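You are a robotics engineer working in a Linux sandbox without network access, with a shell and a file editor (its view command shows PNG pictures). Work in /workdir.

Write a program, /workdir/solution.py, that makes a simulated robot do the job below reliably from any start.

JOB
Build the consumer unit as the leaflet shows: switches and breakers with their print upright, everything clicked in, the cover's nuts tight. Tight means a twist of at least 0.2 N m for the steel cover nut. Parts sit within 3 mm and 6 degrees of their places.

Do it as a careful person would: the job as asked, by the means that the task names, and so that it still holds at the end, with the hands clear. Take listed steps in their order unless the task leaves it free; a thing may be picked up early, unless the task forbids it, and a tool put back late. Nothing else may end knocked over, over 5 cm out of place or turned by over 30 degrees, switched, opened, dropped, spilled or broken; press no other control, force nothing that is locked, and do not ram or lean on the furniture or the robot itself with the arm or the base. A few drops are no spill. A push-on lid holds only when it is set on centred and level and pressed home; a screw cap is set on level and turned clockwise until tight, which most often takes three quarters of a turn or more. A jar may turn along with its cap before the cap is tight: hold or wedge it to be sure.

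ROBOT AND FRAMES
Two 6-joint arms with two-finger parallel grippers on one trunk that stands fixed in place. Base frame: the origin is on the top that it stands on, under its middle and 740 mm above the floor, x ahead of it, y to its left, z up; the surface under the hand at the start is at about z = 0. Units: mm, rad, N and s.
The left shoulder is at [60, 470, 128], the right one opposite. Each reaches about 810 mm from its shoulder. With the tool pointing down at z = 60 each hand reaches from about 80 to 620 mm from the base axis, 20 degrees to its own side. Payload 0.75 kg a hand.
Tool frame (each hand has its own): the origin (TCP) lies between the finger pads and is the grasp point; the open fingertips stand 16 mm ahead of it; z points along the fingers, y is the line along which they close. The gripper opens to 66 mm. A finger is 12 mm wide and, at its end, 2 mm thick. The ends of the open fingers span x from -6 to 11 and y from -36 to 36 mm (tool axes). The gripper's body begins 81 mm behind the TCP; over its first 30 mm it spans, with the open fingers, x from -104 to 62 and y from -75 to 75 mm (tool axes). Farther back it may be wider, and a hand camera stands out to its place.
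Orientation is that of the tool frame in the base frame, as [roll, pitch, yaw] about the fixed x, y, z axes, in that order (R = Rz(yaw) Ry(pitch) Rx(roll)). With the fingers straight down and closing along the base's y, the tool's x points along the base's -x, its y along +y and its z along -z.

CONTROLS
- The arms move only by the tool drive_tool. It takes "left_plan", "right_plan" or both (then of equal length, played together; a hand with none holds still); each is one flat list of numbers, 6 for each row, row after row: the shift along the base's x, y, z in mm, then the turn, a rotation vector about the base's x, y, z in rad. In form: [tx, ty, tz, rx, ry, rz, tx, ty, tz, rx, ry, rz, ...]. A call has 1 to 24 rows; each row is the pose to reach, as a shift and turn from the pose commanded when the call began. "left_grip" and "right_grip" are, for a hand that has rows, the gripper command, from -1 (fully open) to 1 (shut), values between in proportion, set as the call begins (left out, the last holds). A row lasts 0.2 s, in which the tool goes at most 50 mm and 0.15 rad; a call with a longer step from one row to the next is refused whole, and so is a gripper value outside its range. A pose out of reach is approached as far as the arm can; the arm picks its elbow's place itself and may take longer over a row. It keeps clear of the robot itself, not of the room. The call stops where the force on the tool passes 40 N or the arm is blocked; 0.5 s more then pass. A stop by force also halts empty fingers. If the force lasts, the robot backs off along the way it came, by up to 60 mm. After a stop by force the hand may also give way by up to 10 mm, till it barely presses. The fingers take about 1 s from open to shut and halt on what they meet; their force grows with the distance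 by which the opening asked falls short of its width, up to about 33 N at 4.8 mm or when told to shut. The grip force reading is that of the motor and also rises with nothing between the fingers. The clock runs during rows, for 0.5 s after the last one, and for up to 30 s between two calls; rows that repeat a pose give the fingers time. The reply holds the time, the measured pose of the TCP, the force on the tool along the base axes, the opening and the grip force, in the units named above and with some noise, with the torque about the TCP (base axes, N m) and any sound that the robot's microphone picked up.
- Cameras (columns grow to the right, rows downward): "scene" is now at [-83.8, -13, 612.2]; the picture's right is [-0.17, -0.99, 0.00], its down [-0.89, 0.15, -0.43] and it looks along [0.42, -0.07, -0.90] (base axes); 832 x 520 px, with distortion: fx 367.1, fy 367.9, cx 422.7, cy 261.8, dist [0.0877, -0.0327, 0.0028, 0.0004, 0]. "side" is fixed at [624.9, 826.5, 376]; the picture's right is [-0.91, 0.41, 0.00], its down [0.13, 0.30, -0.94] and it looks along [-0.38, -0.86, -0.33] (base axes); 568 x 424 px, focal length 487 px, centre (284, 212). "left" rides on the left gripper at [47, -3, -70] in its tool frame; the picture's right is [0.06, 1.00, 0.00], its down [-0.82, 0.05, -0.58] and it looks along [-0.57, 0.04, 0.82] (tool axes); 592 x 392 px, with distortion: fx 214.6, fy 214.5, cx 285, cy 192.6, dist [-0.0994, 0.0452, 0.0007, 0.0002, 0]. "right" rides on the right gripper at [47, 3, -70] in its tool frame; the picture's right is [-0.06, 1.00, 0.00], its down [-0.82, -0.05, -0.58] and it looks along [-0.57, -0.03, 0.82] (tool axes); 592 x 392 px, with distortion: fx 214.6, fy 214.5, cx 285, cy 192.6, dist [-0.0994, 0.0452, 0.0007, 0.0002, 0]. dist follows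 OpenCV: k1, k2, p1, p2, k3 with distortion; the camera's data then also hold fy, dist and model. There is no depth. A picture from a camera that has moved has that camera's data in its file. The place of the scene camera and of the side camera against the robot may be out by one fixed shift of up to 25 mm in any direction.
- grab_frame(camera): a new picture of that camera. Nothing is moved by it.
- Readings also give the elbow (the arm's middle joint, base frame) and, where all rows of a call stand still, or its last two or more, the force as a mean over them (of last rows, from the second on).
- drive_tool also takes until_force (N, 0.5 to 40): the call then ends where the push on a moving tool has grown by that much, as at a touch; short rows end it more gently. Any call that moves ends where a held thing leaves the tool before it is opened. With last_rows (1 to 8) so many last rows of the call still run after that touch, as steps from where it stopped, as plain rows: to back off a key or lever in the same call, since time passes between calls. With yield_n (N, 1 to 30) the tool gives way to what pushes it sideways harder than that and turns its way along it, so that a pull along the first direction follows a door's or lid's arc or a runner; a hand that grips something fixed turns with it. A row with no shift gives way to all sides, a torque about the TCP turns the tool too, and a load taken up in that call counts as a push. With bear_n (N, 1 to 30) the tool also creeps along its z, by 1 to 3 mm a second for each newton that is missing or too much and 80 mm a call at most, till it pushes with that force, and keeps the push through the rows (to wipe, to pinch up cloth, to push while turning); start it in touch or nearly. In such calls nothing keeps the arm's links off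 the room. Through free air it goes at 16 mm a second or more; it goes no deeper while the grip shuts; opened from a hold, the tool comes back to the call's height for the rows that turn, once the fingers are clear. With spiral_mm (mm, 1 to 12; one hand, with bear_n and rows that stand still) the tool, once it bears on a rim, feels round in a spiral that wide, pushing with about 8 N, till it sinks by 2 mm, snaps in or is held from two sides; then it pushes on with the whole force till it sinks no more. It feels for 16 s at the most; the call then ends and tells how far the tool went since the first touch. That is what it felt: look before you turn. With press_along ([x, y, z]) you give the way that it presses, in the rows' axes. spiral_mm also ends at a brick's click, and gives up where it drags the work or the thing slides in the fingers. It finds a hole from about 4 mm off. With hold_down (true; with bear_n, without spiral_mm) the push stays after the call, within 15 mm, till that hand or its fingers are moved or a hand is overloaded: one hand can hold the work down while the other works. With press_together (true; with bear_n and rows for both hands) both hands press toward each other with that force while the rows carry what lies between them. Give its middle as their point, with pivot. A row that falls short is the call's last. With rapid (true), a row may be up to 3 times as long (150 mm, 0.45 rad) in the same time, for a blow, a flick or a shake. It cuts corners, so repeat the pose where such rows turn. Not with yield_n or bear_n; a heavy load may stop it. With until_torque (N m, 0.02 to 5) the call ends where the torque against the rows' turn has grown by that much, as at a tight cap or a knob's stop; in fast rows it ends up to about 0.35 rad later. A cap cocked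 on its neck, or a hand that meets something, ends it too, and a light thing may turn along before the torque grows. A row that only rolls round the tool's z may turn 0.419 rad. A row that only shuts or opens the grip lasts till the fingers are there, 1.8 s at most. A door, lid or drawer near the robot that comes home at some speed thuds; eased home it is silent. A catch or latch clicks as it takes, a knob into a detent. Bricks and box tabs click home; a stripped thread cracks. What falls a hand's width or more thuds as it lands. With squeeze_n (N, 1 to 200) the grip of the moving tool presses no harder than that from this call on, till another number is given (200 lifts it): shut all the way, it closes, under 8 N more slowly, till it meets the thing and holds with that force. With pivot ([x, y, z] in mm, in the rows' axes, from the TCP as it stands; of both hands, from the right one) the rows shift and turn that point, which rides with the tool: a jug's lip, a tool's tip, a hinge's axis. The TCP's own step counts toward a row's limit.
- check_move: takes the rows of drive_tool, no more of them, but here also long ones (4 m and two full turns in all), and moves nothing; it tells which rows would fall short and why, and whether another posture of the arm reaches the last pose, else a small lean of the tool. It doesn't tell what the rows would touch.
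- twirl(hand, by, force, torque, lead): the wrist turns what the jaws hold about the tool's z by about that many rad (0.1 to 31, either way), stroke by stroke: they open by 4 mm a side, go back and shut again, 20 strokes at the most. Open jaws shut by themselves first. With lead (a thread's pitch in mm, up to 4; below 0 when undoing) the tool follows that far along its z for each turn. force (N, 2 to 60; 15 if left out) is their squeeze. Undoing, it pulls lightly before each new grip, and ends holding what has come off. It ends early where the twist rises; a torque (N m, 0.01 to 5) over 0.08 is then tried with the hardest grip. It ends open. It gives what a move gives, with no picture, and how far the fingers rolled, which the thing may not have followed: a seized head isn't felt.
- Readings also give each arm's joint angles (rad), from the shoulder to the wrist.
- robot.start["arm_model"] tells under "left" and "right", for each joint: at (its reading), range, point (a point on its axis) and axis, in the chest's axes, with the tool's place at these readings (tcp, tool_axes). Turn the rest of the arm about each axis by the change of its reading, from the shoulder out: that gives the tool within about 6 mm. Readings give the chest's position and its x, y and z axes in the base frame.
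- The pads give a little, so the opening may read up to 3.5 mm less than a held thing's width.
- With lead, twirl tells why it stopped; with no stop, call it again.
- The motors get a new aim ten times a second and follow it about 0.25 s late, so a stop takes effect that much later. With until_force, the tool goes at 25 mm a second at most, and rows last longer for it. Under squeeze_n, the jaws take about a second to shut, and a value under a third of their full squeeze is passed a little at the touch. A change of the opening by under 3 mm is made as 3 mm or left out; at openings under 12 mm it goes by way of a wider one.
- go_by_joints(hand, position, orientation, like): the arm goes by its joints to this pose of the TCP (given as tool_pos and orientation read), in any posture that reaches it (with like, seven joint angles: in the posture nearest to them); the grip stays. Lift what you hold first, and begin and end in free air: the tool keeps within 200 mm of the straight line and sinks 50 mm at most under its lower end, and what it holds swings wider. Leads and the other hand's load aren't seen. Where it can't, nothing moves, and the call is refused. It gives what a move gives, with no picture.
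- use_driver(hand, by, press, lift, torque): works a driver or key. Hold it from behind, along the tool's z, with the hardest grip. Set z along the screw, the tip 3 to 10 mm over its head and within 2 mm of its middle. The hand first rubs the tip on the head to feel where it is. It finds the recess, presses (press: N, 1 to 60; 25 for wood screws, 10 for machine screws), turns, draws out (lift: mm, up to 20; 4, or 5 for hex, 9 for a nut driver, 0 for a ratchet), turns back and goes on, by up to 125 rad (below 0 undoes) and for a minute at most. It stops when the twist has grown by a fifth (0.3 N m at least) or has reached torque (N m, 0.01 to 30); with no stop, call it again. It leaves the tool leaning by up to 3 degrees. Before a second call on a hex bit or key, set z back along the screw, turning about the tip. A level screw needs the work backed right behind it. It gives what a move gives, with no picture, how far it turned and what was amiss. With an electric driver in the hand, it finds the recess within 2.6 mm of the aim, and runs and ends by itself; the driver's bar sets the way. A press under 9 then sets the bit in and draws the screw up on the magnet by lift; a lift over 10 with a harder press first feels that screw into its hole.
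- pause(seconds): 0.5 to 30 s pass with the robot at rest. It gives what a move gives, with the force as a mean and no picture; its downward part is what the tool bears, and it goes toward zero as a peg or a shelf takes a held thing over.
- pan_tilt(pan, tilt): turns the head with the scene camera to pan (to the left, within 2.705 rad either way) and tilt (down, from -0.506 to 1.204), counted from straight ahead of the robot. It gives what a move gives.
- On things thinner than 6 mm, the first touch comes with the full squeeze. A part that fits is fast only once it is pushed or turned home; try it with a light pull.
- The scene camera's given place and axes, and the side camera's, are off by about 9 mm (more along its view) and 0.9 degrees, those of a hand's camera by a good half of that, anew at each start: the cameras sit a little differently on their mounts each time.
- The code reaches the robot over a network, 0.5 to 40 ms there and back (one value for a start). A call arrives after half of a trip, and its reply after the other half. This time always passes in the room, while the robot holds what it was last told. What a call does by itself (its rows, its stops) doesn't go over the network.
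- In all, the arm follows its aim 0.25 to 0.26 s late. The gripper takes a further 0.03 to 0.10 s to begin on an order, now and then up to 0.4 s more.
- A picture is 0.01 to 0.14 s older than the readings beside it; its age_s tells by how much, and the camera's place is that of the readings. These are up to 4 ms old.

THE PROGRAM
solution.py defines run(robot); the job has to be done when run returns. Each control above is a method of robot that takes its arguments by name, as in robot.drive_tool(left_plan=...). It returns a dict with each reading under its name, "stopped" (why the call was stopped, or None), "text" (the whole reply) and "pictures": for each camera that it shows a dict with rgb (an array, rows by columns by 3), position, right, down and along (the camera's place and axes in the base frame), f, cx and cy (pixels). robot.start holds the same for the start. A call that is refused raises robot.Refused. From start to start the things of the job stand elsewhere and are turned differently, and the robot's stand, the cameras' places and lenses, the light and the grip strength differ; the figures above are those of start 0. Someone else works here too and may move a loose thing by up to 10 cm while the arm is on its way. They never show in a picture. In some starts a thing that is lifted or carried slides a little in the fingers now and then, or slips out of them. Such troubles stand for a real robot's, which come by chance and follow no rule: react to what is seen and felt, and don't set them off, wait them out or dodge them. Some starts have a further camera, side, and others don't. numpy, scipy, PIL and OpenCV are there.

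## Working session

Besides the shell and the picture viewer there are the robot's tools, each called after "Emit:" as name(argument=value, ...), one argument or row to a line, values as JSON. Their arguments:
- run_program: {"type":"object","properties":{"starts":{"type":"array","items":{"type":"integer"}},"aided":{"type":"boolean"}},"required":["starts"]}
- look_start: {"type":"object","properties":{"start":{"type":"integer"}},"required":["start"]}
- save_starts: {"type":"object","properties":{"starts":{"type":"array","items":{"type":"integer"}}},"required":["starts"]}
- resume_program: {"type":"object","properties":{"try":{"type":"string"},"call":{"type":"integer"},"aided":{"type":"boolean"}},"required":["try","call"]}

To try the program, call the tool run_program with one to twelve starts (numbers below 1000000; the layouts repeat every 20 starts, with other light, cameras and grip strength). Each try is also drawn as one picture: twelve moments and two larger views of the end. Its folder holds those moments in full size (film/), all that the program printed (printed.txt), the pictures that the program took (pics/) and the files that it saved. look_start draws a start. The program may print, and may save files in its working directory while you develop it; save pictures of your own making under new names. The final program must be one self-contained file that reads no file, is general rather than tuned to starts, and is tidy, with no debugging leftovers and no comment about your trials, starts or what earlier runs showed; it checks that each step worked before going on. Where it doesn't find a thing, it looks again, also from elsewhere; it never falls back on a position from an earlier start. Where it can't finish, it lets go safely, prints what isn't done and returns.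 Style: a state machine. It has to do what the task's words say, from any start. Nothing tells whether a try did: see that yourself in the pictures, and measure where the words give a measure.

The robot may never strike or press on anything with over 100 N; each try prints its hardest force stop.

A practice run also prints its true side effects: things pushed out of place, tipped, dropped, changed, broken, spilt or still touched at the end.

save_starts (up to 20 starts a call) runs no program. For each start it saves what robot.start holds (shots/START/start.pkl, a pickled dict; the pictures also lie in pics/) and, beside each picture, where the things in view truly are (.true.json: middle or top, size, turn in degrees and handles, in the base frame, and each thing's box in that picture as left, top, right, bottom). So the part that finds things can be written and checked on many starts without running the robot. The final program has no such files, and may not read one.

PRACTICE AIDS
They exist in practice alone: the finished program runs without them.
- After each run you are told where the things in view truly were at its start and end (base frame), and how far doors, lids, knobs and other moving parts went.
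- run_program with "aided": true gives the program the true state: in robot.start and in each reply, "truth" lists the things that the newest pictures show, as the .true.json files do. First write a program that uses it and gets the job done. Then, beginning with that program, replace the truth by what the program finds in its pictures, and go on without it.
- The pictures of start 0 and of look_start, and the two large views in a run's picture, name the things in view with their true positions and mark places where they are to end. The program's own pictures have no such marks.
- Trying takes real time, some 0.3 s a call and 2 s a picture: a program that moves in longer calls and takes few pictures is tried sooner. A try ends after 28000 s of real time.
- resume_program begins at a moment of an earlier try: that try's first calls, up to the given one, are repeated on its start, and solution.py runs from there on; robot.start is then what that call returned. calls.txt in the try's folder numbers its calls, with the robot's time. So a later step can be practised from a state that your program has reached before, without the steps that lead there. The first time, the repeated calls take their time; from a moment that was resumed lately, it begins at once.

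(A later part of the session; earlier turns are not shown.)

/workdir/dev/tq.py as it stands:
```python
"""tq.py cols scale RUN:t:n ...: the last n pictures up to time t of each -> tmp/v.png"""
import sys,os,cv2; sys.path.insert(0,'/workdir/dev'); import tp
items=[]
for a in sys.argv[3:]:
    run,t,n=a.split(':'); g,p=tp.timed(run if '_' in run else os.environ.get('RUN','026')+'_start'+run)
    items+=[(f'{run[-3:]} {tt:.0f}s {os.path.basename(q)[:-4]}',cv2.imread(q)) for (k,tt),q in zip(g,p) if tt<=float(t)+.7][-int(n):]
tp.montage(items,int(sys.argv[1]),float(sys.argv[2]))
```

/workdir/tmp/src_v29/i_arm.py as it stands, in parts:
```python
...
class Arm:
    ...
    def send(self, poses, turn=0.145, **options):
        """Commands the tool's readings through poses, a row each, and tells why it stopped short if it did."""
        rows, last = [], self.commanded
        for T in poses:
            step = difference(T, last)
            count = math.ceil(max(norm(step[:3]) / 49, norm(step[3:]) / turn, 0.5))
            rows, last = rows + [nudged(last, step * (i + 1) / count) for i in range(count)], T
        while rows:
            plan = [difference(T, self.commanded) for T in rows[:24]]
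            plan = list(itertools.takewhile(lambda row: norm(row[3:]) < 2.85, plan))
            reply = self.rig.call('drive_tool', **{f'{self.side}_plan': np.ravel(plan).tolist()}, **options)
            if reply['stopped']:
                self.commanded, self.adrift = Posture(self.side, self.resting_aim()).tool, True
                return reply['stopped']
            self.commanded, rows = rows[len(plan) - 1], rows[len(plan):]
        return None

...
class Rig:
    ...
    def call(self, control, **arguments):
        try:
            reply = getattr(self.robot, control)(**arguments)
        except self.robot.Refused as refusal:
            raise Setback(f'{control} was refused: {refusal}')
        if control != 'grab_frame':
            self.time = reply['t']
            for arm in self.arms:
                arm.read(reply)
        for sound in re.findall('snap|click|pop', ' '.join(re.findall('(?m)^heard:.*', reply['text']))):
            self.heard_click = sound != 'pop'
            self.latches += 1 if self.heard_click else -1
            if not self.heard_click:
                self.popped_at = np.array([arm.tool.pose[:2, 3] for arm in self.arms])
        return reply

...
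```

View /workdir/runs/032_start257/film.png

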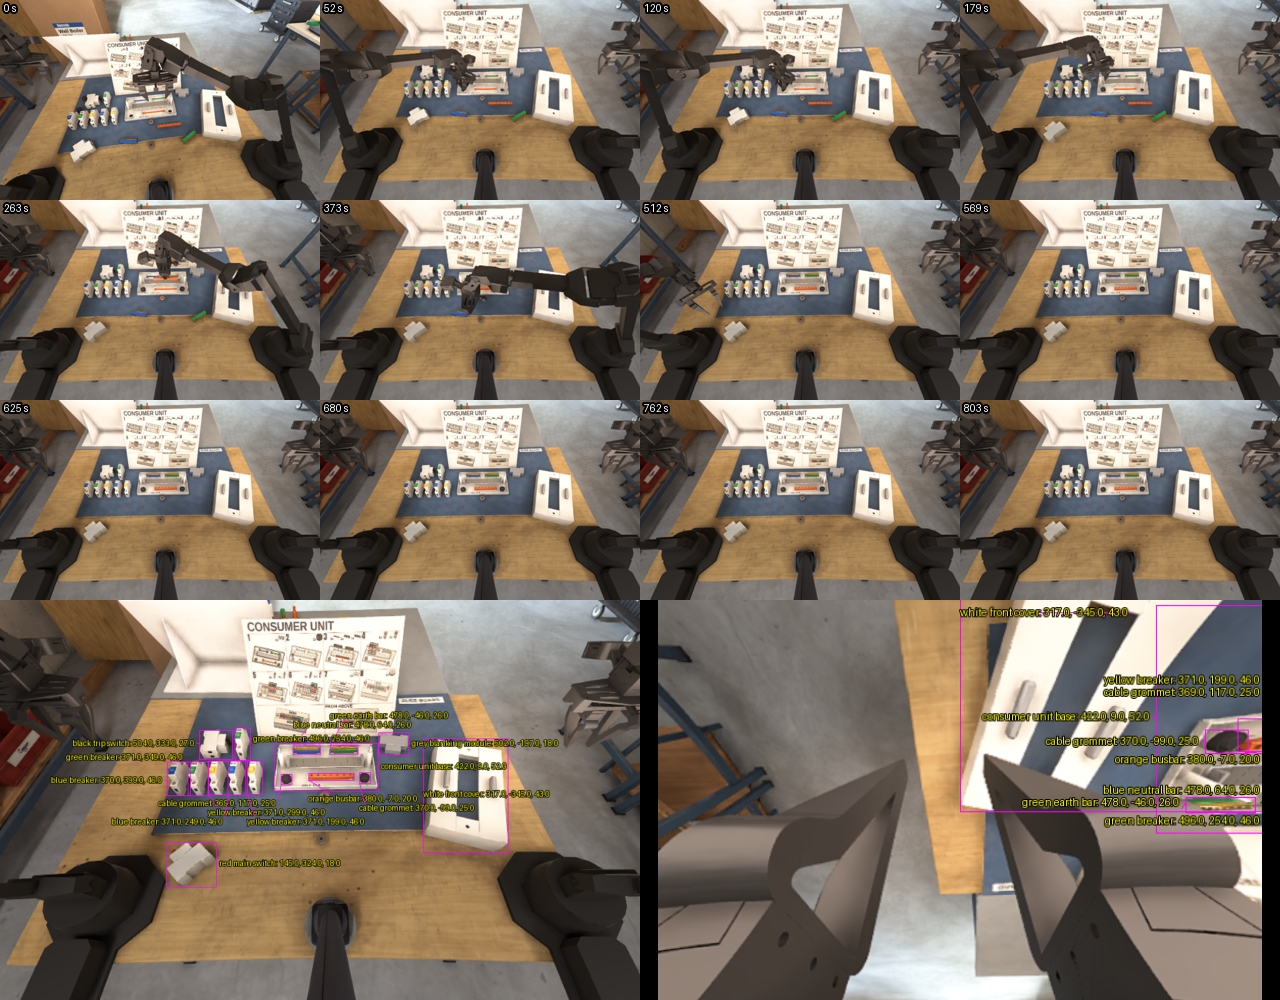

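View /workdir/tmp/v.png

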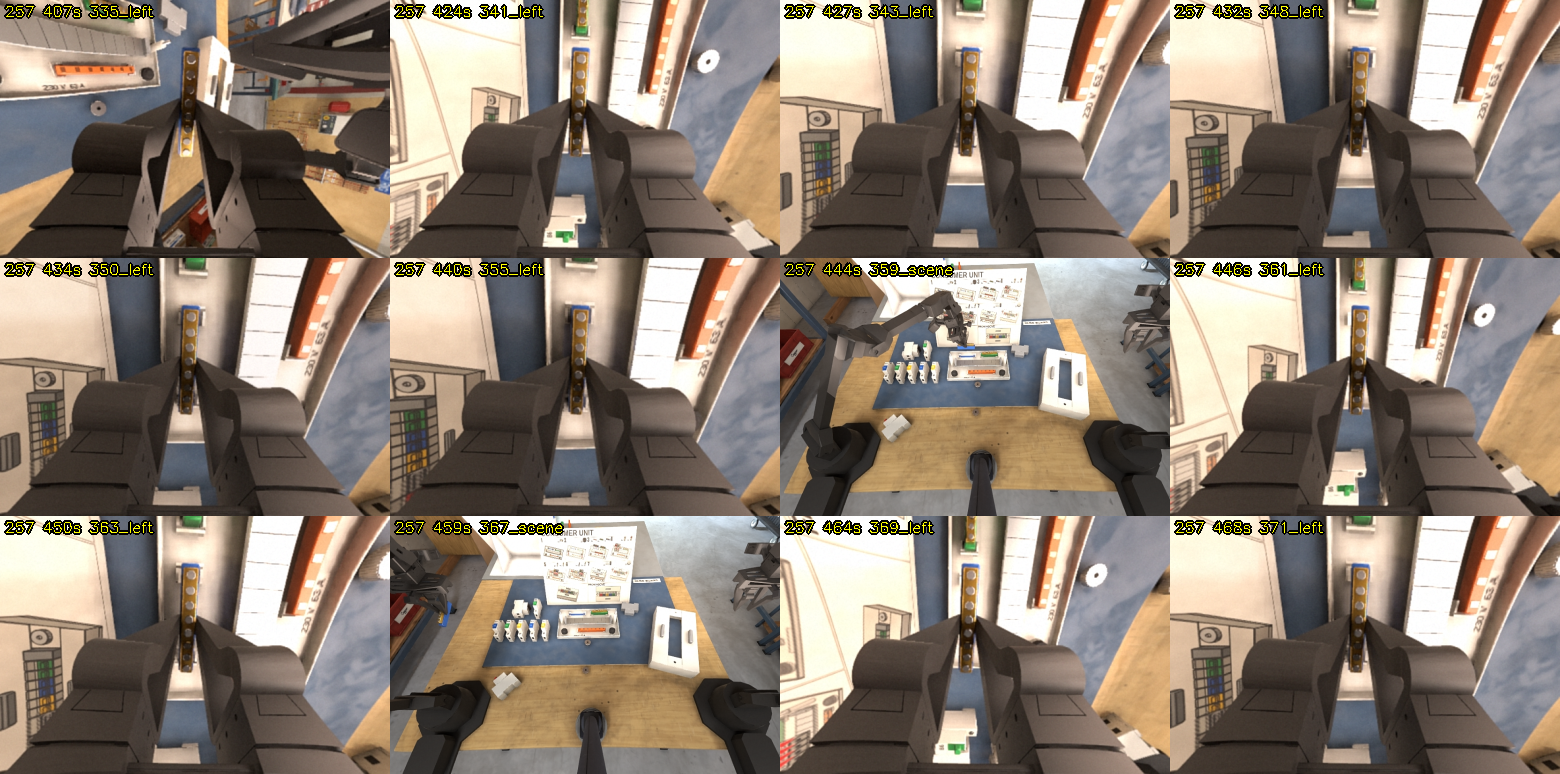

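```bash
cd /workdir && RUN=032 python3 dev/tq.py 4 0.66 257:545:8 256:1751:12 && cp tmp/v.png tmp/v1.png; cat src/c0_arm.py; cat src/g_room.py
```

```text
# ---------------------------------------------------------------- the arms' kinematics

SHOULDERS = {'left': np.array([60.0, 470.0, 128.3]), 'right': np.array([60.0, -470.0, 128.3])}
UPPER_ARM, FOREARM, HAND = np.array([60.0, 0.0, 300.0]), 300.0, 199.7
TOOL_AXES = np.array([[0.0, 0, 1], [0, 1, 0], [-1, 0, 0]])
# The joint angles used here: inside the joints' ranges, and away from a straight elbow or wrist.
LOWEST = np.array([-2.0, -1.6, 0.52, -2.9, 0.3, -2.92])
HIGHEST = np.array([2.0, 1.15, 2.95, 2.9, 2.1, 2.92])


def turns(angles, axis):
    """Rotation matrices about the x, y or z axis for an array of angles."""
    R = np.zeros(np.shape(angles) + (3, 3))
    i, j = (axis + 1) % 3, (axis + 2) % 3
    R[..., axis, axis], R[..., i, i], R[..., j, i] = 1, np.cos(angles), np.sin(angles)
    R[..., j, j], R[..., i, j] = R[..., i, i], -R[..., j, i]
    return R


class Posture:
    """Where an arm's joints and tool are at the joint angles q, or at an array of them."""

    def __init__(self, side, q):
        q = np.moveaxis(np.asarray(q, float), -1, 0)
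        upper = turns(q[0], 2) @ turns(q[1], 1)
        fore = upper @ turns(q[2] - pi / 2, 1)
        hand = fore @ turns(q[3], 0) @ turns(q[4], 1)
        self.shoulder = SHOULDERS[side] + 0 * upper[..., 0]
        self.elbow = self.shoulder + upper @ UPPER_ARM
        self.wrist = self.elbow + fore[..., 0] * FOREARM
        self.upper_arm, self.forearm = upper, fore
        self.axes = [UP, upper[..., 1], upper[..., 1], fore[..., 0], hand[..., 1], hand[..., 0]]
        self.tool = np.zeros(q.shape[1:] + (4, 4))
        self.tool[..., :3, :3] = hand @ turns(q[5], 0) @ TOOL_AXES
        self.tool[..., :3, 3], self.tool[..., 3, 3] = self.wrist + hand[..., 0] * HAND, 1

    def jacobian(self, point):
        """How a point that rides on the tool shifts and turns with each joint."""
        pivots = np.array([self.shoulder, self.shoulder, self.elbow, self.wrist, self.wrist, self.wrist])
        return np.hstack([np.cross(self.axes, point - pivots), self.axes]).T

    def loads(self):
        """The torques, in N m, that the arm's own weight puts on its joints."""
        links = ((2, 8, (self.shoulder + self.elbow) / 2), (4, 8, (self.elbow + self.wrist) / 2),
                 (6, 6, self.wrist + 70 * self.tool[:3, 2] - 8 * self.tool[:3, 0]))
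        return sum(-weight * self.jacobian(middle)[2] * (np.arange(6) < joints) for joints, weight, middle in links) / 1000


def joints_for(side, tools):
    """The joint angles, elbow up, for a pose of the tool or an array of them."""
    wrist = tools[..., :3, 3] - HAND * tools[..., :3, 2] - SHOULDERS[side]
    reach, upper = norm(wrist, axis=-1), norm(UPPER_ARM)
    waist = np.arctan2(wrist[..., 1], wrist[..., 0])
    rise = np.arcsin(wrist[..., 2] / reach) + np.arccos(np.clip(
        (upper ** 2 + reach ** 2 - FOREARM ** 2) / (2 * upper * reach), -1, 1))
    pitch = np.arccos(np.clip((reach ** 2 - upper ** 2 - FOREARM ** 2) / (2 * upper * FOREARM), -1, 1)) - rise
    shoulder = math.atan2(UPPER_ARM[2], UPPER_ARM[0]) - rise
    rest = turns(-pitch, 1) @ turns(-waist, 2) @ tools[..., :3, :3] @ TOOL_AXES.T
    return np.stack([waist, shoulder, pitch - shoulder + pi / 2, np.arctan2(rest[..., 1, 0], -rest[..., 2, 0]),
                     np.arccos(np.clip(rest[..., 0, 0], -1, 1)), np.arctan2(rest[..., 0, 1], rest[..., 0, 2])], -1)


def leeway(q):
    """How far joint angles are from the ends of their ranges, and the hand from the forearm; below zero outside."""
    folded = HIGHEST[4] + 0.45 * np.minimum(np.cos(q[..., 5]), 0) - q[..., 4]
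    return np.minimum(np.minimum(q - LOWEST, HIGHEST - q).min(-1), folded)


def pointing(facing, lean=0.0):
    """A tool that points down, its camera looking along a heading, its fingers leaning that way."""
    return rot_z(facing) @ rot_y(-lean) @ np.diag([-1.0, 1.0, -1.0])


# ---------------------------------------------------------------- keeping clear

# The camera's post and the arms' pedestals; the post's round foot; the leaflet with its stand, in the leaflet's own frame.
FIXTURES = blocks_of([box((-130, 25), (-25, 25), (0, 700), 'robot'),
                      *(box((60 - r, 60 + r), (s * 470 - r, s * 470 + r), (0, top), 'robot')
                        for s in SIDES for r, top in ((105, 15), (75, 180)))])
POST_FOOT = blocks_of([box((-r, r), (-r, r), (0, top), 'robot') for r, top in ((51, 65), (38, 130))])
LEAFLET = blocks_of([box((-210, 210), (0, 300), (-60, 0), 'white')])
LEAFLET_ON_BENCH = pose(rot_x(radians(60)), (0, 122, 3))
AMPLE, HIGH_ROAD = 30.0, 95.0


def beads_at(side, q, beads):
    """The forearm's beads and the given ones of the tool, in the base frame, for each row of joint angles."""
    posture = Posture(side, q)
    forearm = posture.elbow[:, None] + np.linspace(0, 1, 7)[:, None] * (posture.wrist - posture.elbow)[:, None]
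    points = np.hstack([beads[:, :3] @ posture.tool[:, :3, :3].transpose(0, 2, 1) + posture.tool[:, None, :3, 3], forearm])
    return points, np.append(beads[:, 3], np.full(7, 45))


def carried(kind, held_at):
    """The beads of a part that a hand holds at a pose in its tool frame."""
    return np.pad(apply(held_at, kind.beads), ((0, 0), (0, 1)))


class Room:
    """The ground, and obstacles that each have a pose and blocks; round ones are turned about their z."""

    def __init__(self, ground, obstacles):
        self.ground, self.obstacles = ground, obstacles

    @classmethod
    def of(cls, scene, without):
        return cls(scene.ground, [(np.eye(4), FIXTURES, False), (np.eye(4), POST_FOOT, True),
                                  (scene.bench.pose @ LEAFLET_ON_BENCH, LEAFLET, False)]
                   + [(thing.pose, thing.kind.blocks, thing.kind.round) for thing in scene.things if thing is not without])

    def with_arm(self, posture, opening):
        return Room(self.ground, self.obstacles + [
            (posture.tool, hand_blocks(opening), False),
            (pose(posture.forearm, posture.elbow), blocks_of(FOREARM_SHAPE.solids), False)])

    def clearance(self, points, radii):
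        """How far each row of beads is from everything, up to AMPLE."""
        flat, reach = points.reshape(-1, 3), np.tile(radii, len(points)) + AMPLE
        gaps = flat[:, 2] - self.ground(flat)
        for T, blocks, round_ in self.obstacles:
            low, high = blocks[:, 0].min(0), blocks[:, 1].max(0)
            top = T[2, 3] + np.maximum(T[2, :3] * low, T[2, :3] * high).sum()
            which = np.flatnonzero(flat[:, 2] - reach < top)
            local = (flat[which] - T[:3, 3]) @ T[:3, :3]
            near = np.maximum(low - local, local - high).max(1) < reach[which]
            which, local = which[near], local[near]
            if round_:
                local = np.column_stack([norm(local[:, :2], axis=1), np.zeros(len(local)), local[:, 2]])
            beyond = np.maximum(blocks[:, 0] - local[:, None], local[:, None] - blocks[:, 1])
            distance = norm(np.maximum(beyond, 0), axis=2) + np.minimum(beyond.max(2), 0)
            gaps[which] = np.minimum(gaps[which], distance.min(1))
        return np.minimum((gaps.reshape(len(points), -1) - radii).min(1), AMPLE)


def levers(side, path):
    """About how far the hand goes for each rad of each joint."""
    return np.array([norm(Posture(side, path).tool[:, :3, 3] - SHOULDERS[side], axis=1).max(), 450, 450, 250, 250, 250])


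def sampled(side, corners, pitch):
    """Joint angles along straight lines between corners, about that many mm of the hand's way apart."""
    path, scale = [corners[:1]], levers(side, corners)
    for a, b in itertools.pairwise(corners):
        path.append(np.linspace(a, b, 2 + int(norm((b - a) * scale) / pitch))[1:])
    return np.vstack(path)


def lacking(gaps, wanted, ramp):
    """The most by which the gaps along a path fall short; from its ends on, what is wanted grows by a ramp."""
    steps = ramp * np.arange(len(gaps))
    return (np.minimum(wanted, np.minimum(gaps[0] + steps, gaps[-1] + steps[::-1]) - 3) - gaps).max()


def route(room, side, start, goal, beads):
    """The corners of a way by the joints that keeps clear: straight if it can, else raised and drawn in."""
    draw, raised = np.random.default_rng(2), np.array([0, -1, 0, 0, 0, 0])
    detours = [[]] + [vias for lift in (0.07, 0.15, 0.27, 0.42) for a, b in [(start + raised * lift, goal + raised * lift)]
                      for vias in ([a], [b], [a, b])]
    for _ in range(90):
        lift, fold = draw.uniform(0.05, 0.4, 2), draw.uniform(0, 0.8)
        middle = start + (goal - start) * draw.random(6) + raised * (lift.mean() + fold) + (0, 0, 1.3 * fold, 0, 0, 0)
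        detours.append([start + raised * lift[0], np.clip(middle, LOWEST, HIGHEST), goal + raised * lift[1]])
    best, shortfall = None, 22
    for vias in detours:
        corners = np.array([start, *vias, goal])
        path = sampled(side, corners, 14)
        points, radii = beads_at(side, path, beads)
        gaps, heights = room.clearance(points, radii), (points[..., 2] - radii).min(1)
        short = max(lacking(gaps, AMPLE - 6, 2.5), min(6, 0.3 * lacking(heights, HIGH_ROAD, 5)))
        if leeway(path).min() > min(0, leeway(start), leeway(goal)) - 0.03 and gaps.min() > min(6, gaps[0], gaps[-1]) - 1 \
                and short < shortfall:
            best, shortfall = corners, short
            if shortfall <= 0:
                break
    return best


class Exit:
    """The straight way of a hand from where it holds a part to where it is clear, with or without the part.

    If need be, it stretches the arm a little past the joint angles that are used otherwise.
    """

    def __init__(self, room, side, kind, at, tool, opening, laden):
        line = np.repeat(tool[None], 18, 0)
        line[:, :3, 3] += np.arange(18)[:, None] * 8 * (UP if laden else -tool[:3, 2])
        path = joints_for(side, line)
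        path = path[np.logical_and.accumulate((leeway(path) > -0.12) & (np.abs(path - path[0]).max(1) < 1.2))]
        self.path, self.tightest, self.stretch = None, -np.inf, 0.0
        if len(path) > 1:
            hand = beads_at(side, path, hand_beads(round(opening)))
            gaps = room.clearance(*hand)
            load = beads_at(side, path, carried(kind, inverse(tool) @ at)) if laden else hand
            rest = (room if laden else Room(room.ground, [(at, kind.blocks, kind.round)])).clearance(*load)
            clear, stretch = np.minimum(np.minimum(gaps, rest), 20), np.maximum(-leeway(path), 0)
            end = (clear + 100 * (clear > 9) + 0.1 * np.minimum(load[0][..., 2].min(1), 90) - 400 * stretch).argmax()
            if clear[end] > 9:
                self.path, self.tightest, self.stretch = path[:end + 1], gaps[:end + 1].min(), stretch[end]


class Station:
    """A hand with a grip on a part at a pose: how it gets there and away, and what that costs."""

    def __init__(self, room, side, kind, at, grip, least, lifts=True):
        self.at, self.tool, self.least, self.cost = at, at @ grip.tool, least, np.inf
        for gap in (14, 8):
            self.opening = min(OPEN, grip.width + gap)
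            self.empty = self.laden = Exit(room, side, kind, at, self.tool, self.opening, False)
            if self.empty.tightest > least + 0.4 * (gap - 8):
                break
        if lifts and self.empty.tightest > least:
            self.laden = Exit(room, side, kind, at, self.tool, grip.width, True)
        tightest = min(self.empty.tightest, self.laden.tightest)
        if tightest > least:
            self.cost = 0.3 * (gap == 8) + 1.2 * max(0.0, 1 - (tightest - least) / 5) \
                + 40 * max(self.empty.stretch, self.laden.stretch)
```

View /workdir/tmp/v1.png

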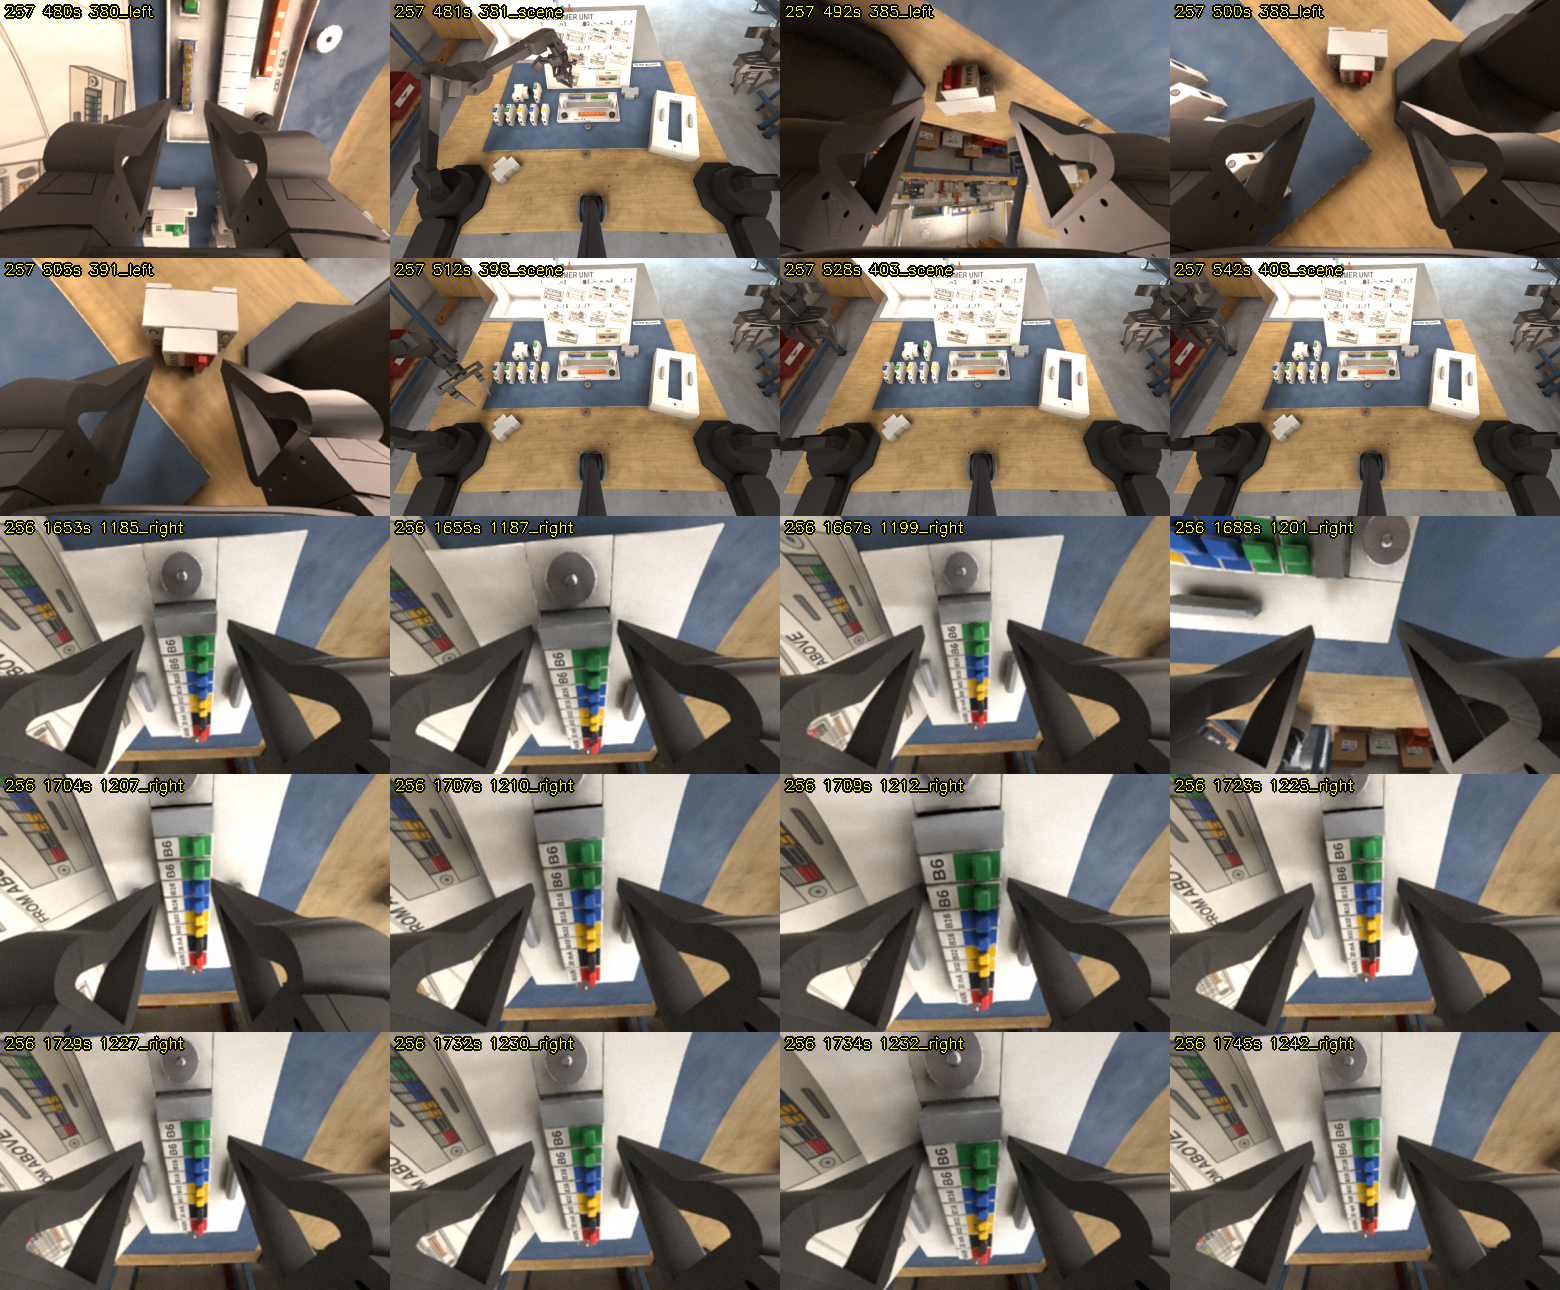

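View /workdir/runs/032_start257/film/06_512s.png

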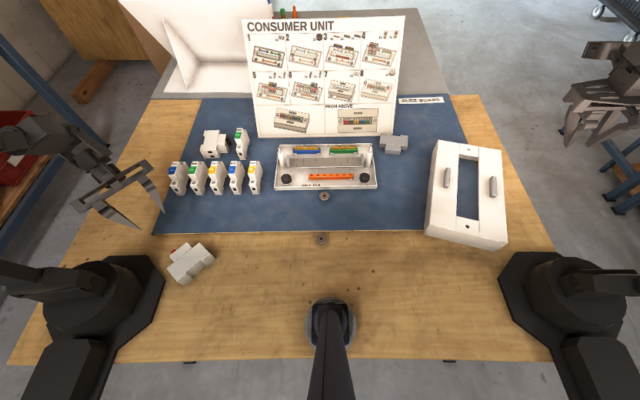

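```bash
cd /workdir && cat src/h_plan.py; cat dev/off.py | head -40
```

```text
# ---------------------------------------------------------------- planning the grips

# Corners of the hand that come nearest to the ground, and where the hands meet to pass a part over.
HAND_CORNERS = np.vstack([corners for corners, _ in HAND_BODY])
MEETING_POINTS = np.array([(290, 0, 170), (230, 0, 200), (330, 0, 230)])
SHOVE = 34.0
Move = collections.namedtuple('Move', 'action arm grip station taker', defaults=[None])


def strain(side, tools, floor):
    """What poses of the tool cost the arm, with no regard to things in the way; infinite if it can't take them."""
    cost = np.full(tools.shape[:-2], np.inf)
    lowest = (tools[..., 2, :3] @ HAND_CORNERS.T).min(-1) + tools[..., 2, 3]
    likely = (tools[..., 2, 2] < 0.1) & (lowest > floor)
    q = joints_for(side, tools[likely])
    tilt, room = np.arccos(np.clip(-tools[likely][:, 2, 2], -1, 1)), leeway(q)
    cost[likely] = np.where(room > 0, 1 + 0.5 * tilt ** 2 + 5 * np.maximum(0, 1.1 - q[:, 2]) ** 2
                            + 8 * np.maximum(0, 0.25 - room) ** 2 + 2 * (tilt > 1.1) * (lowest[likely] < 70), np.inf)
    return cost


def reach_in(kind, tool):
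    """How far the fingertips of a grip reach past the part's nearest edge between them."""
    points = apply(inverse(tool), kind.beads)
    return TIP[2] - points[np.abs(points[:, 0] - TIP[0]) < 16, 2].min()


def free_spots(scene, room, kind):
    """Flat and roomy spots, to the left, in the middle and to the right, where a part can be set down."""
    spots = np.mgrid[130:420:15, -360:361:15].reshape(2, -1).T
    around = turns(np.arange(12) * pi / 6, 2)[:, :2, 0] * (0.85 * kind.shape.radius + 6)
    spots = spots[np.ptp(scene.ground(spots[:, None] + around), axis=1) == 0]
    beads = np.pad(spots, ((0, 0), (0, 1)), constant_values=20)[:, None] + 0.0
    gaps = Room(lambda points: -np.inf, room.obstacles).clearance(beads, np.array([kind.shape.radius + 25]))
    spots, gaps = spots[gaps > -15], gaps[gaps > -15]
    return [spots[(norm(spots - aim, axis=1) - 2.5 * gaps).argmin()]
            for aim in ((210, 0), (250, 190), (250, -190)) if len(spots)]


def shove_for(scene, arms, part):
    """The push along one of a part's axes that gains it the most room, or None; the fingers push along their y."""
    room, beads, moves = Room.of(scene, part), apply(part.pose, part.kind.beads), []
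    bottom = beads[:, 2].min()
    walls = Room(lambda points: -np.inf, room.obstacles + [(scene.bench.pose, BENCH.blocks, False)] * int(bottom < 3))
    for axis, sign, lean, arm in itertools.product(part.pose[:3, :3].T, SIDES, (0, 0.45, -0.45), arms):
        R = pointing(heading(axis) + sign * pi / 2, lean)
        tip = part.middle + R[:, 1] * (((beads - part.middle) @ R[:, 1] - 0.4 * (beads[:, 2] - bottom)).min() - 3)
        tool = pose(R, (*tip[:2], max(scene.ground(tip) - 1, bottom + 3)) - R @ TIP)
        ways = [Exit(room, arm.side, part.kind, part.pose, shifted(tool, by * R[:, 1]), 0, False) for by in (0, SHOVE)]
        gap = walls.clearance(beads[None] + SHOVE * R[:, 1], np.zeros(len(beads)))[0]
        if abs(axis[2]) < 0.5 and gap > 8 and min(way.tightest for way in ways) > -1.5:
            moves.append((strain(arm.side, tool[None], 0)[0] - gap / 5,
                          Move('shove', arm, Grip(inverse(part.pose) @ tool, 0, np.inf), ways[0])))
    return min(moves, key=lambda move: move[0])[1] if moves else None


class Planner:
    """Finds the cheapest chain of picks, set-downs and hand-overs that brings a part to a seat, or to any free spot.

    Its graph joins holds (an arm with a grip) to the poses at which they can take or leave the part,
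    and these to places, which gather the poses that look the same: the goal, where the part is now, and
    others. Edges are checked for collisions only once they lie on the cheapest path; least is the gap
    that they must leave. After setbacks, chance has a say in the costs, so that other ways are tried.
    A part that stays is only gripped where it is, and not lifted; one too big for any free spot can go back.
    """

    def __init__(self, scene, arms, thing, seat, least, setbacks, stays):
        self.arms, self.kind, self.room, self.stays = arms, thing.kind, Room.of(scene, thing), stays
        self.seats, self.least, self.checked = seat is not None, least, {}
        kind, holder = thing.kind, next((arm for arm in arms if arm.held is thing), None)
        self.grips = list(kind.grips) + ([holder.actual_grip()] if holder else [])
        self.spare = np.array([9] * len(kind.grips) + [3] * bool(holder))
        self.holds = list(itertools.product(arms, self.grips))
        usable = np.array([not holder or grip is not self.grips[-1] or arm is holder for arm, grip in self.holds])
        places = [(0, scene.base.pose @ seat)] if self.seats else []
        places += [] if holder else [(1, self.levelled(thing))]
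        stances = itertools.product([] if stays else free_spots(scene, self.room, kind), kind.stable)
        rests = [kind.resting(R, spot, scene.ground(spot)) for spot, R in stances] or [thing.came_from] * bool(holder)
        places += [((i + 2) * self.seats, T) for i, T in enumerate(rests)]
        self.place = np.repeat([number for number, _ in places], len(kind.same))
        self.poses = np.array([T @ same for _, T in places for same in kind.same]).reshape(-1, 4, 4)
        self.goal = len(self.holds) + len(self.poses)
        self.start = (arms.index(holder) + 1) * len(self.grips) - 1 if holder else self.goal + 1

        cost = self.strains(self.poses, scene.ground(self.poses[:, :3, 3]))
        cost[~usable] = np.inf
        if self.seats:
            cost[:, self.place == 0] += [[self.seating(grip, same) for same in kind.same] for _, grip in self.holds]
        hold, at = np.nonzero(np.isfinite(cost))
        weight = cost[hold, at]
        for i in np.flatnonzero((self.place[at] == 1) | (hold == self.start)):
            arm, grip = self.holds[hold[i]]
            weight[i] += 0.1 * norm(joints_for(arm.side, self.poses[at[i]] @ grip.tool) - arm.q)
        edges = [(hold, len(self.holds) + at, weight)] + ([self.hand_overs(usable)] if kind in BARS else [])
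        rows, columns, weights = map(np.concatenate, zip(*edges))
        weights += np.random.default_rng(setbacks).random(len(weights)) * min(setbacks, 3) * 0.6
        self.graph = csr_matrix((np.append(weights, np.full(len(self.poses), 0.01)), (
            np.append(rows, np.arange(len(self.holds), self.goal)), np.append(columns, self.goal + self.place))),
            shape=(self.goal + len(places) + 2,) * 2)

    def seating(self, grip, same):
        """What a grip costs at the seat; for a module more if it leans over the others or hides its side from the camera."""
        if self.kind not in MODULES:
            return grip.seating
        tool = same @ grip.tool
        aside = abs((tool @ self.arms[0].camera.local)[0, 3]) - self.kind.shape.high[0]
        return grip.seating * (4 if tool[0, 2] > 0 else 1) + 2 * max(0.0, 1 - aside / 27)

    @staticmethod
    def levelled(thing):
        """A thing's pose; a round one is turned about its axis till its y is level."""
        T = thing.pose
        return T @ pose(rot_z(math.atan2(T[2, 1], T[2, 0]))) if thing.kind.round else T

    def strains(self, poses, ground):
        tools = poses @ np.array([grip.tool for grip in self.grips])[:, None]
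        return np.vstack([strain(arm.side, tools, ground + self.spare[:, None]) for arm in self.arms])

    def hand_overs(self, usable):
        """The edges between holds of the two arms that can meet in the air, each at an own part of the bar."""
        self.meetings = np.array([pose(R, MEETING_POINTS[i % 3]) for i, R in enumerate(
            Rotation.random(450, np.random.default_rng(3)).as_matrix())])
        self.meeting_cost = self.strains(self.meetings, 70)
        self.meeting_cost[~usable] = np.inf
        left, right = np.split(self.meeting_cost, 2)
        along = np.array([apply(grip.tool, TIP)[0] for grip in self.grips])
        cost = np.where(np.abs(along[:, None] - along) > 20, (left[:, None] + right).min(2), np.inf)
        a, b = np.nonzero(np.isfinite(cost))
        return a, b + len(self.grips), cost[a, b] + 0.5

    def check(self, a, b):
        """The stations that an edge stands for, and what they add to its cost."""
        arm, grip = self.holds[a]
        if b >= len(self.holds):
            at = b - len(self.holds)
            least = self.least - 2 * (self.stays or self.seats and self.place[at] == 0)
            station = Station(self.room, arm.side, self.kind, self.poses[at], grip, least, not self.stays)
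            return {a: station}, station.cost
        for i in np.argsort(self.meeting_cost[a] + self.meeting_cost[b])[:3]:
            stations = {}
            for own, other in ((a, b), (b, a)):
                (arm, grip), (partner, its_grip) = self.holds[own], self.holds[other]
                posture = Posture(partner.side, joints_for(partner.side, self.meetings[i] @ its_grip.tool))
                stations[own] = Station(self.room.with_arm(posture, its_grip.width), arm.side, self.kind,
                                        self.meetings[i], grip, 4.0, lifts=False)
            if np.isfinite(cost := stations[a].cost + stations[b].cost):
                return stations, cost
        return None, np.inf

    def chain(self):
        """The nodes of the cheapest path that is free of collisions, or None."""
        for _ in range(400):
            cost, before = dijkstra(self.graph, directed=False, indices=self.goal, return_predecessors=True)
            if cost[self.start] > 100:
                return None
            nodes = [self.start]
            while nodes[-1] != self.goal:
                nodes.append(before[nodes[-1]])
            fresh = [edge for edge in map(tuple, map(sorted, itertools.pairwise(nodes)))
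                     if edge[0] < len(self.holds) and edge not in self.checked]
            if not fresh:
                return nodes
            for edge in fresh:
                self.checked[edge], extra = self.check(*edge)
                self.graph[edge] += min(extra, 1000)
                if np.isinf(extra):
                    break
            else:
                if len(self.checked) > 40:
                    return nodes
        return None

    def next_move(self):
        nodes = self.chain()
        if nodes is None:
            return None
        if self.start >= len(self.holds):
            hold, action = nodes[2], 'pick'
            return Move(action, *self.holds[hold], self.checked[hold, nodes[1]][hold])
        stations = self.checked[tuple(sorted(nodes[:2]))]
        if nodes[1] < len(self.holds):
            return Move('hand_over', *self.holds[self.start], stations[self.start],
                        Move('pick', *self.holds[nodes[1]], stations[nodes[1]]))
        action = 'seat' if self.seats and self.place[nodes[1] - len(self.holds)] == 0 else 'set_down'
        return Move(action, *self.holds[self.start], stations[self.start])
"""offline helpers on a run's saved pictures"""
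import sys,json,glob,os,pickle,cv2,numpy as np
sys.path.insert(0,'/workdir/dev'); import mk,tp
ns={}; mk.load_src(ns); globals().update(ns)
def shot_of(run,name):
    run=run if '_' in run else '026_start'+run
    p=glob.glob(f'/workdir/runs/{run}/pics/{name}*.png')[0]
    s=json.load(open(p[:-4]+'.json')); s['rgb']=cv2.imread(p)[...,::-1].copy(); s['name']=os.path.basename(p)[:-4]; return s
def gains_of(shot):
    c=Camera(Belief(),'x',np.eye(4),spread(1,1)); pic=Picture(shot)
    px=np.mgrid[:pic.width:3,:pic.height:3].reshape(2,-1).T; c.balance(pic.colours(px[pic.usable(px)])); return c.gains
def rel(A,B): 
    d=difference(inverse(A)@B,np.eye(4)); return np.round(np.r_[d[:3],np.degrees(d[3:])],1)
def pic_of(shot,opening=None,gains=None):
    pic=Picture(shot,gains_of(shot) if gains is None else gains); tool=None
    if opening is not None:
        s=1 if 'left' in shot['name'] else -1
        R=Rotation.from_matrix(np.column_stack([[.06*s,1,0],[-.82,.05*s,-.58],[-.57,.035*s,.82]])).as_matrix()
        tool=find_fingers(pic,opening,inverse(pose(R,(47,-3*s,-70)))).pose
        pic.blank_out(pic.covered([apply(tool,c) for c,_ in finger_solids(opening)],3))
    return pic,tool
```

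```bash
cd /workdir && RUN=032 python3 dev/tq.py 4 0.66 256:1345:4 256:1612:16; awk '$2>=1565 && $2<=1625' runs/032_start256/calls.txt | tr '\n' ';' | sed 's/drive_tool/d/g; s/grab_frame/G/g' | cut -c1-1500; echo; grep -n "BLANK\b" src/c*.py | head; grep -n -A22 "^def blank\|^def module" src/c2_parts.py | head -90
```

```text
1067 1565.0 s d;1068 1571.4 s d;1069 1577.5 s d;1070 1578.2 s d;1071 1579.0 s go_by_joints;1072 1581.7 s d;1073 1581.7 s G;1074 1583.5 s d;1075 1584.7 s d;1076 1585.8 s d;1077 1587.8 s d;1078 1589.7 s d;1079 1591.1 s d;1080 1591.1 s G;1081 1592.9 s d;1082 1593.8 s d;1083 1595.0 s d;1084 1596.5 s d;1085 1597.2 s d;1086 1598.1 s d;1087 1598.9 s go_by_joints;1088 1600.8 s d;1089 1600.8 s G;1090 1606.5 s d;1091 1606.5 s G;1092 1608.0 s d;1093 1609.9 s d;1094 1609.9 s G;1095 1611.8 s d;1096 1611.9 s G;1097 1612.9 s d;1098 1614.6 s d;1099 1615.7 s d;1100 1616.8 s d;1101 1618.0 s d;1102 1619.0 s d;1103 1619.7 s go_by_joints;1104 1620.8 s d;1105 1621.8 s d;1106 1623.7 s d;1107 1623.7 s G;

src/c3_kinds.py:126:BLANK = Kind('blanking module', Shape(module_solids(None, 1), 1.0), [Z, X], [Y, -Z], [Z], grips=module_grips(1),
src/c3_kinds.py:129:MODULES = (MAIN_SWITCH, TRIP_SWITCH, YELLOW, BLUE, GREEN, BLANK)
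src/c3_kinds.py:140:                                         (BLUE, 36), (GREEN, 54), (GREEN, 72), (BLANK, 90))),
43:def module_solids(colour, poles):
44-    """A breaker or switch with its print toward +y; with no colour, the blanking module."""
45-    half, body = 9 * poles - 0.35, 'white' if colour else 'grey'
46-    foot = ((18, 5.7), (41, 5.7), (18, 2.3), (19.8, 0), (41, 0))
47-    solids = [box((-half, half), (-41, 41), (5.7, 44), body),
48-              box((0.4 - half, half - 0.4), (-22.4, 22.4), (44, 66.2), body),
49-              *(slab((-half, half), [(s * y, z) for y, z in foot], body) for s in SIDES)]
50-    if colour:
51-        solids += [box((0.5 - half, half - 0.5), (-20.8, 4.2), (66.2, 66.4), colour),
52-                   box((3.3 - half, half - 3.3), (-14.6, -7.1), (66.2, 74.1), colour)]
53-        for s, x in itertools.product(SIDES, 18 * np.arange(poles) - 9 * (poles - 1)):
54-            solids += [lathe(x, s * 32.1, [(4.1, 44), (4.1, 44.3)], 'steel', 10),
55-                       box((x - 3.7, x + 3.7), (s * 41, s * 41.2), (21.8, 30.7), 'black')]
56-    return solids
57-
58-
59-def bar_solids(colour):
60-    return [box((-40, 40), (-6, 6), (0, 15), colour), box((-36.3, 36.3), (-4.2, 4.2), (15, 24), 'brass'),
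61-            *(lathe(9.2 * (i - 3.5), 0, [(2.5, 24), (2.5, 25.3)], 'steel', 8) for i in range(8))]
62-
63-
64-def busbar_solids():
65-    return [box((-62, 62), (-6, 6), (0, 13), 'orange'),
```

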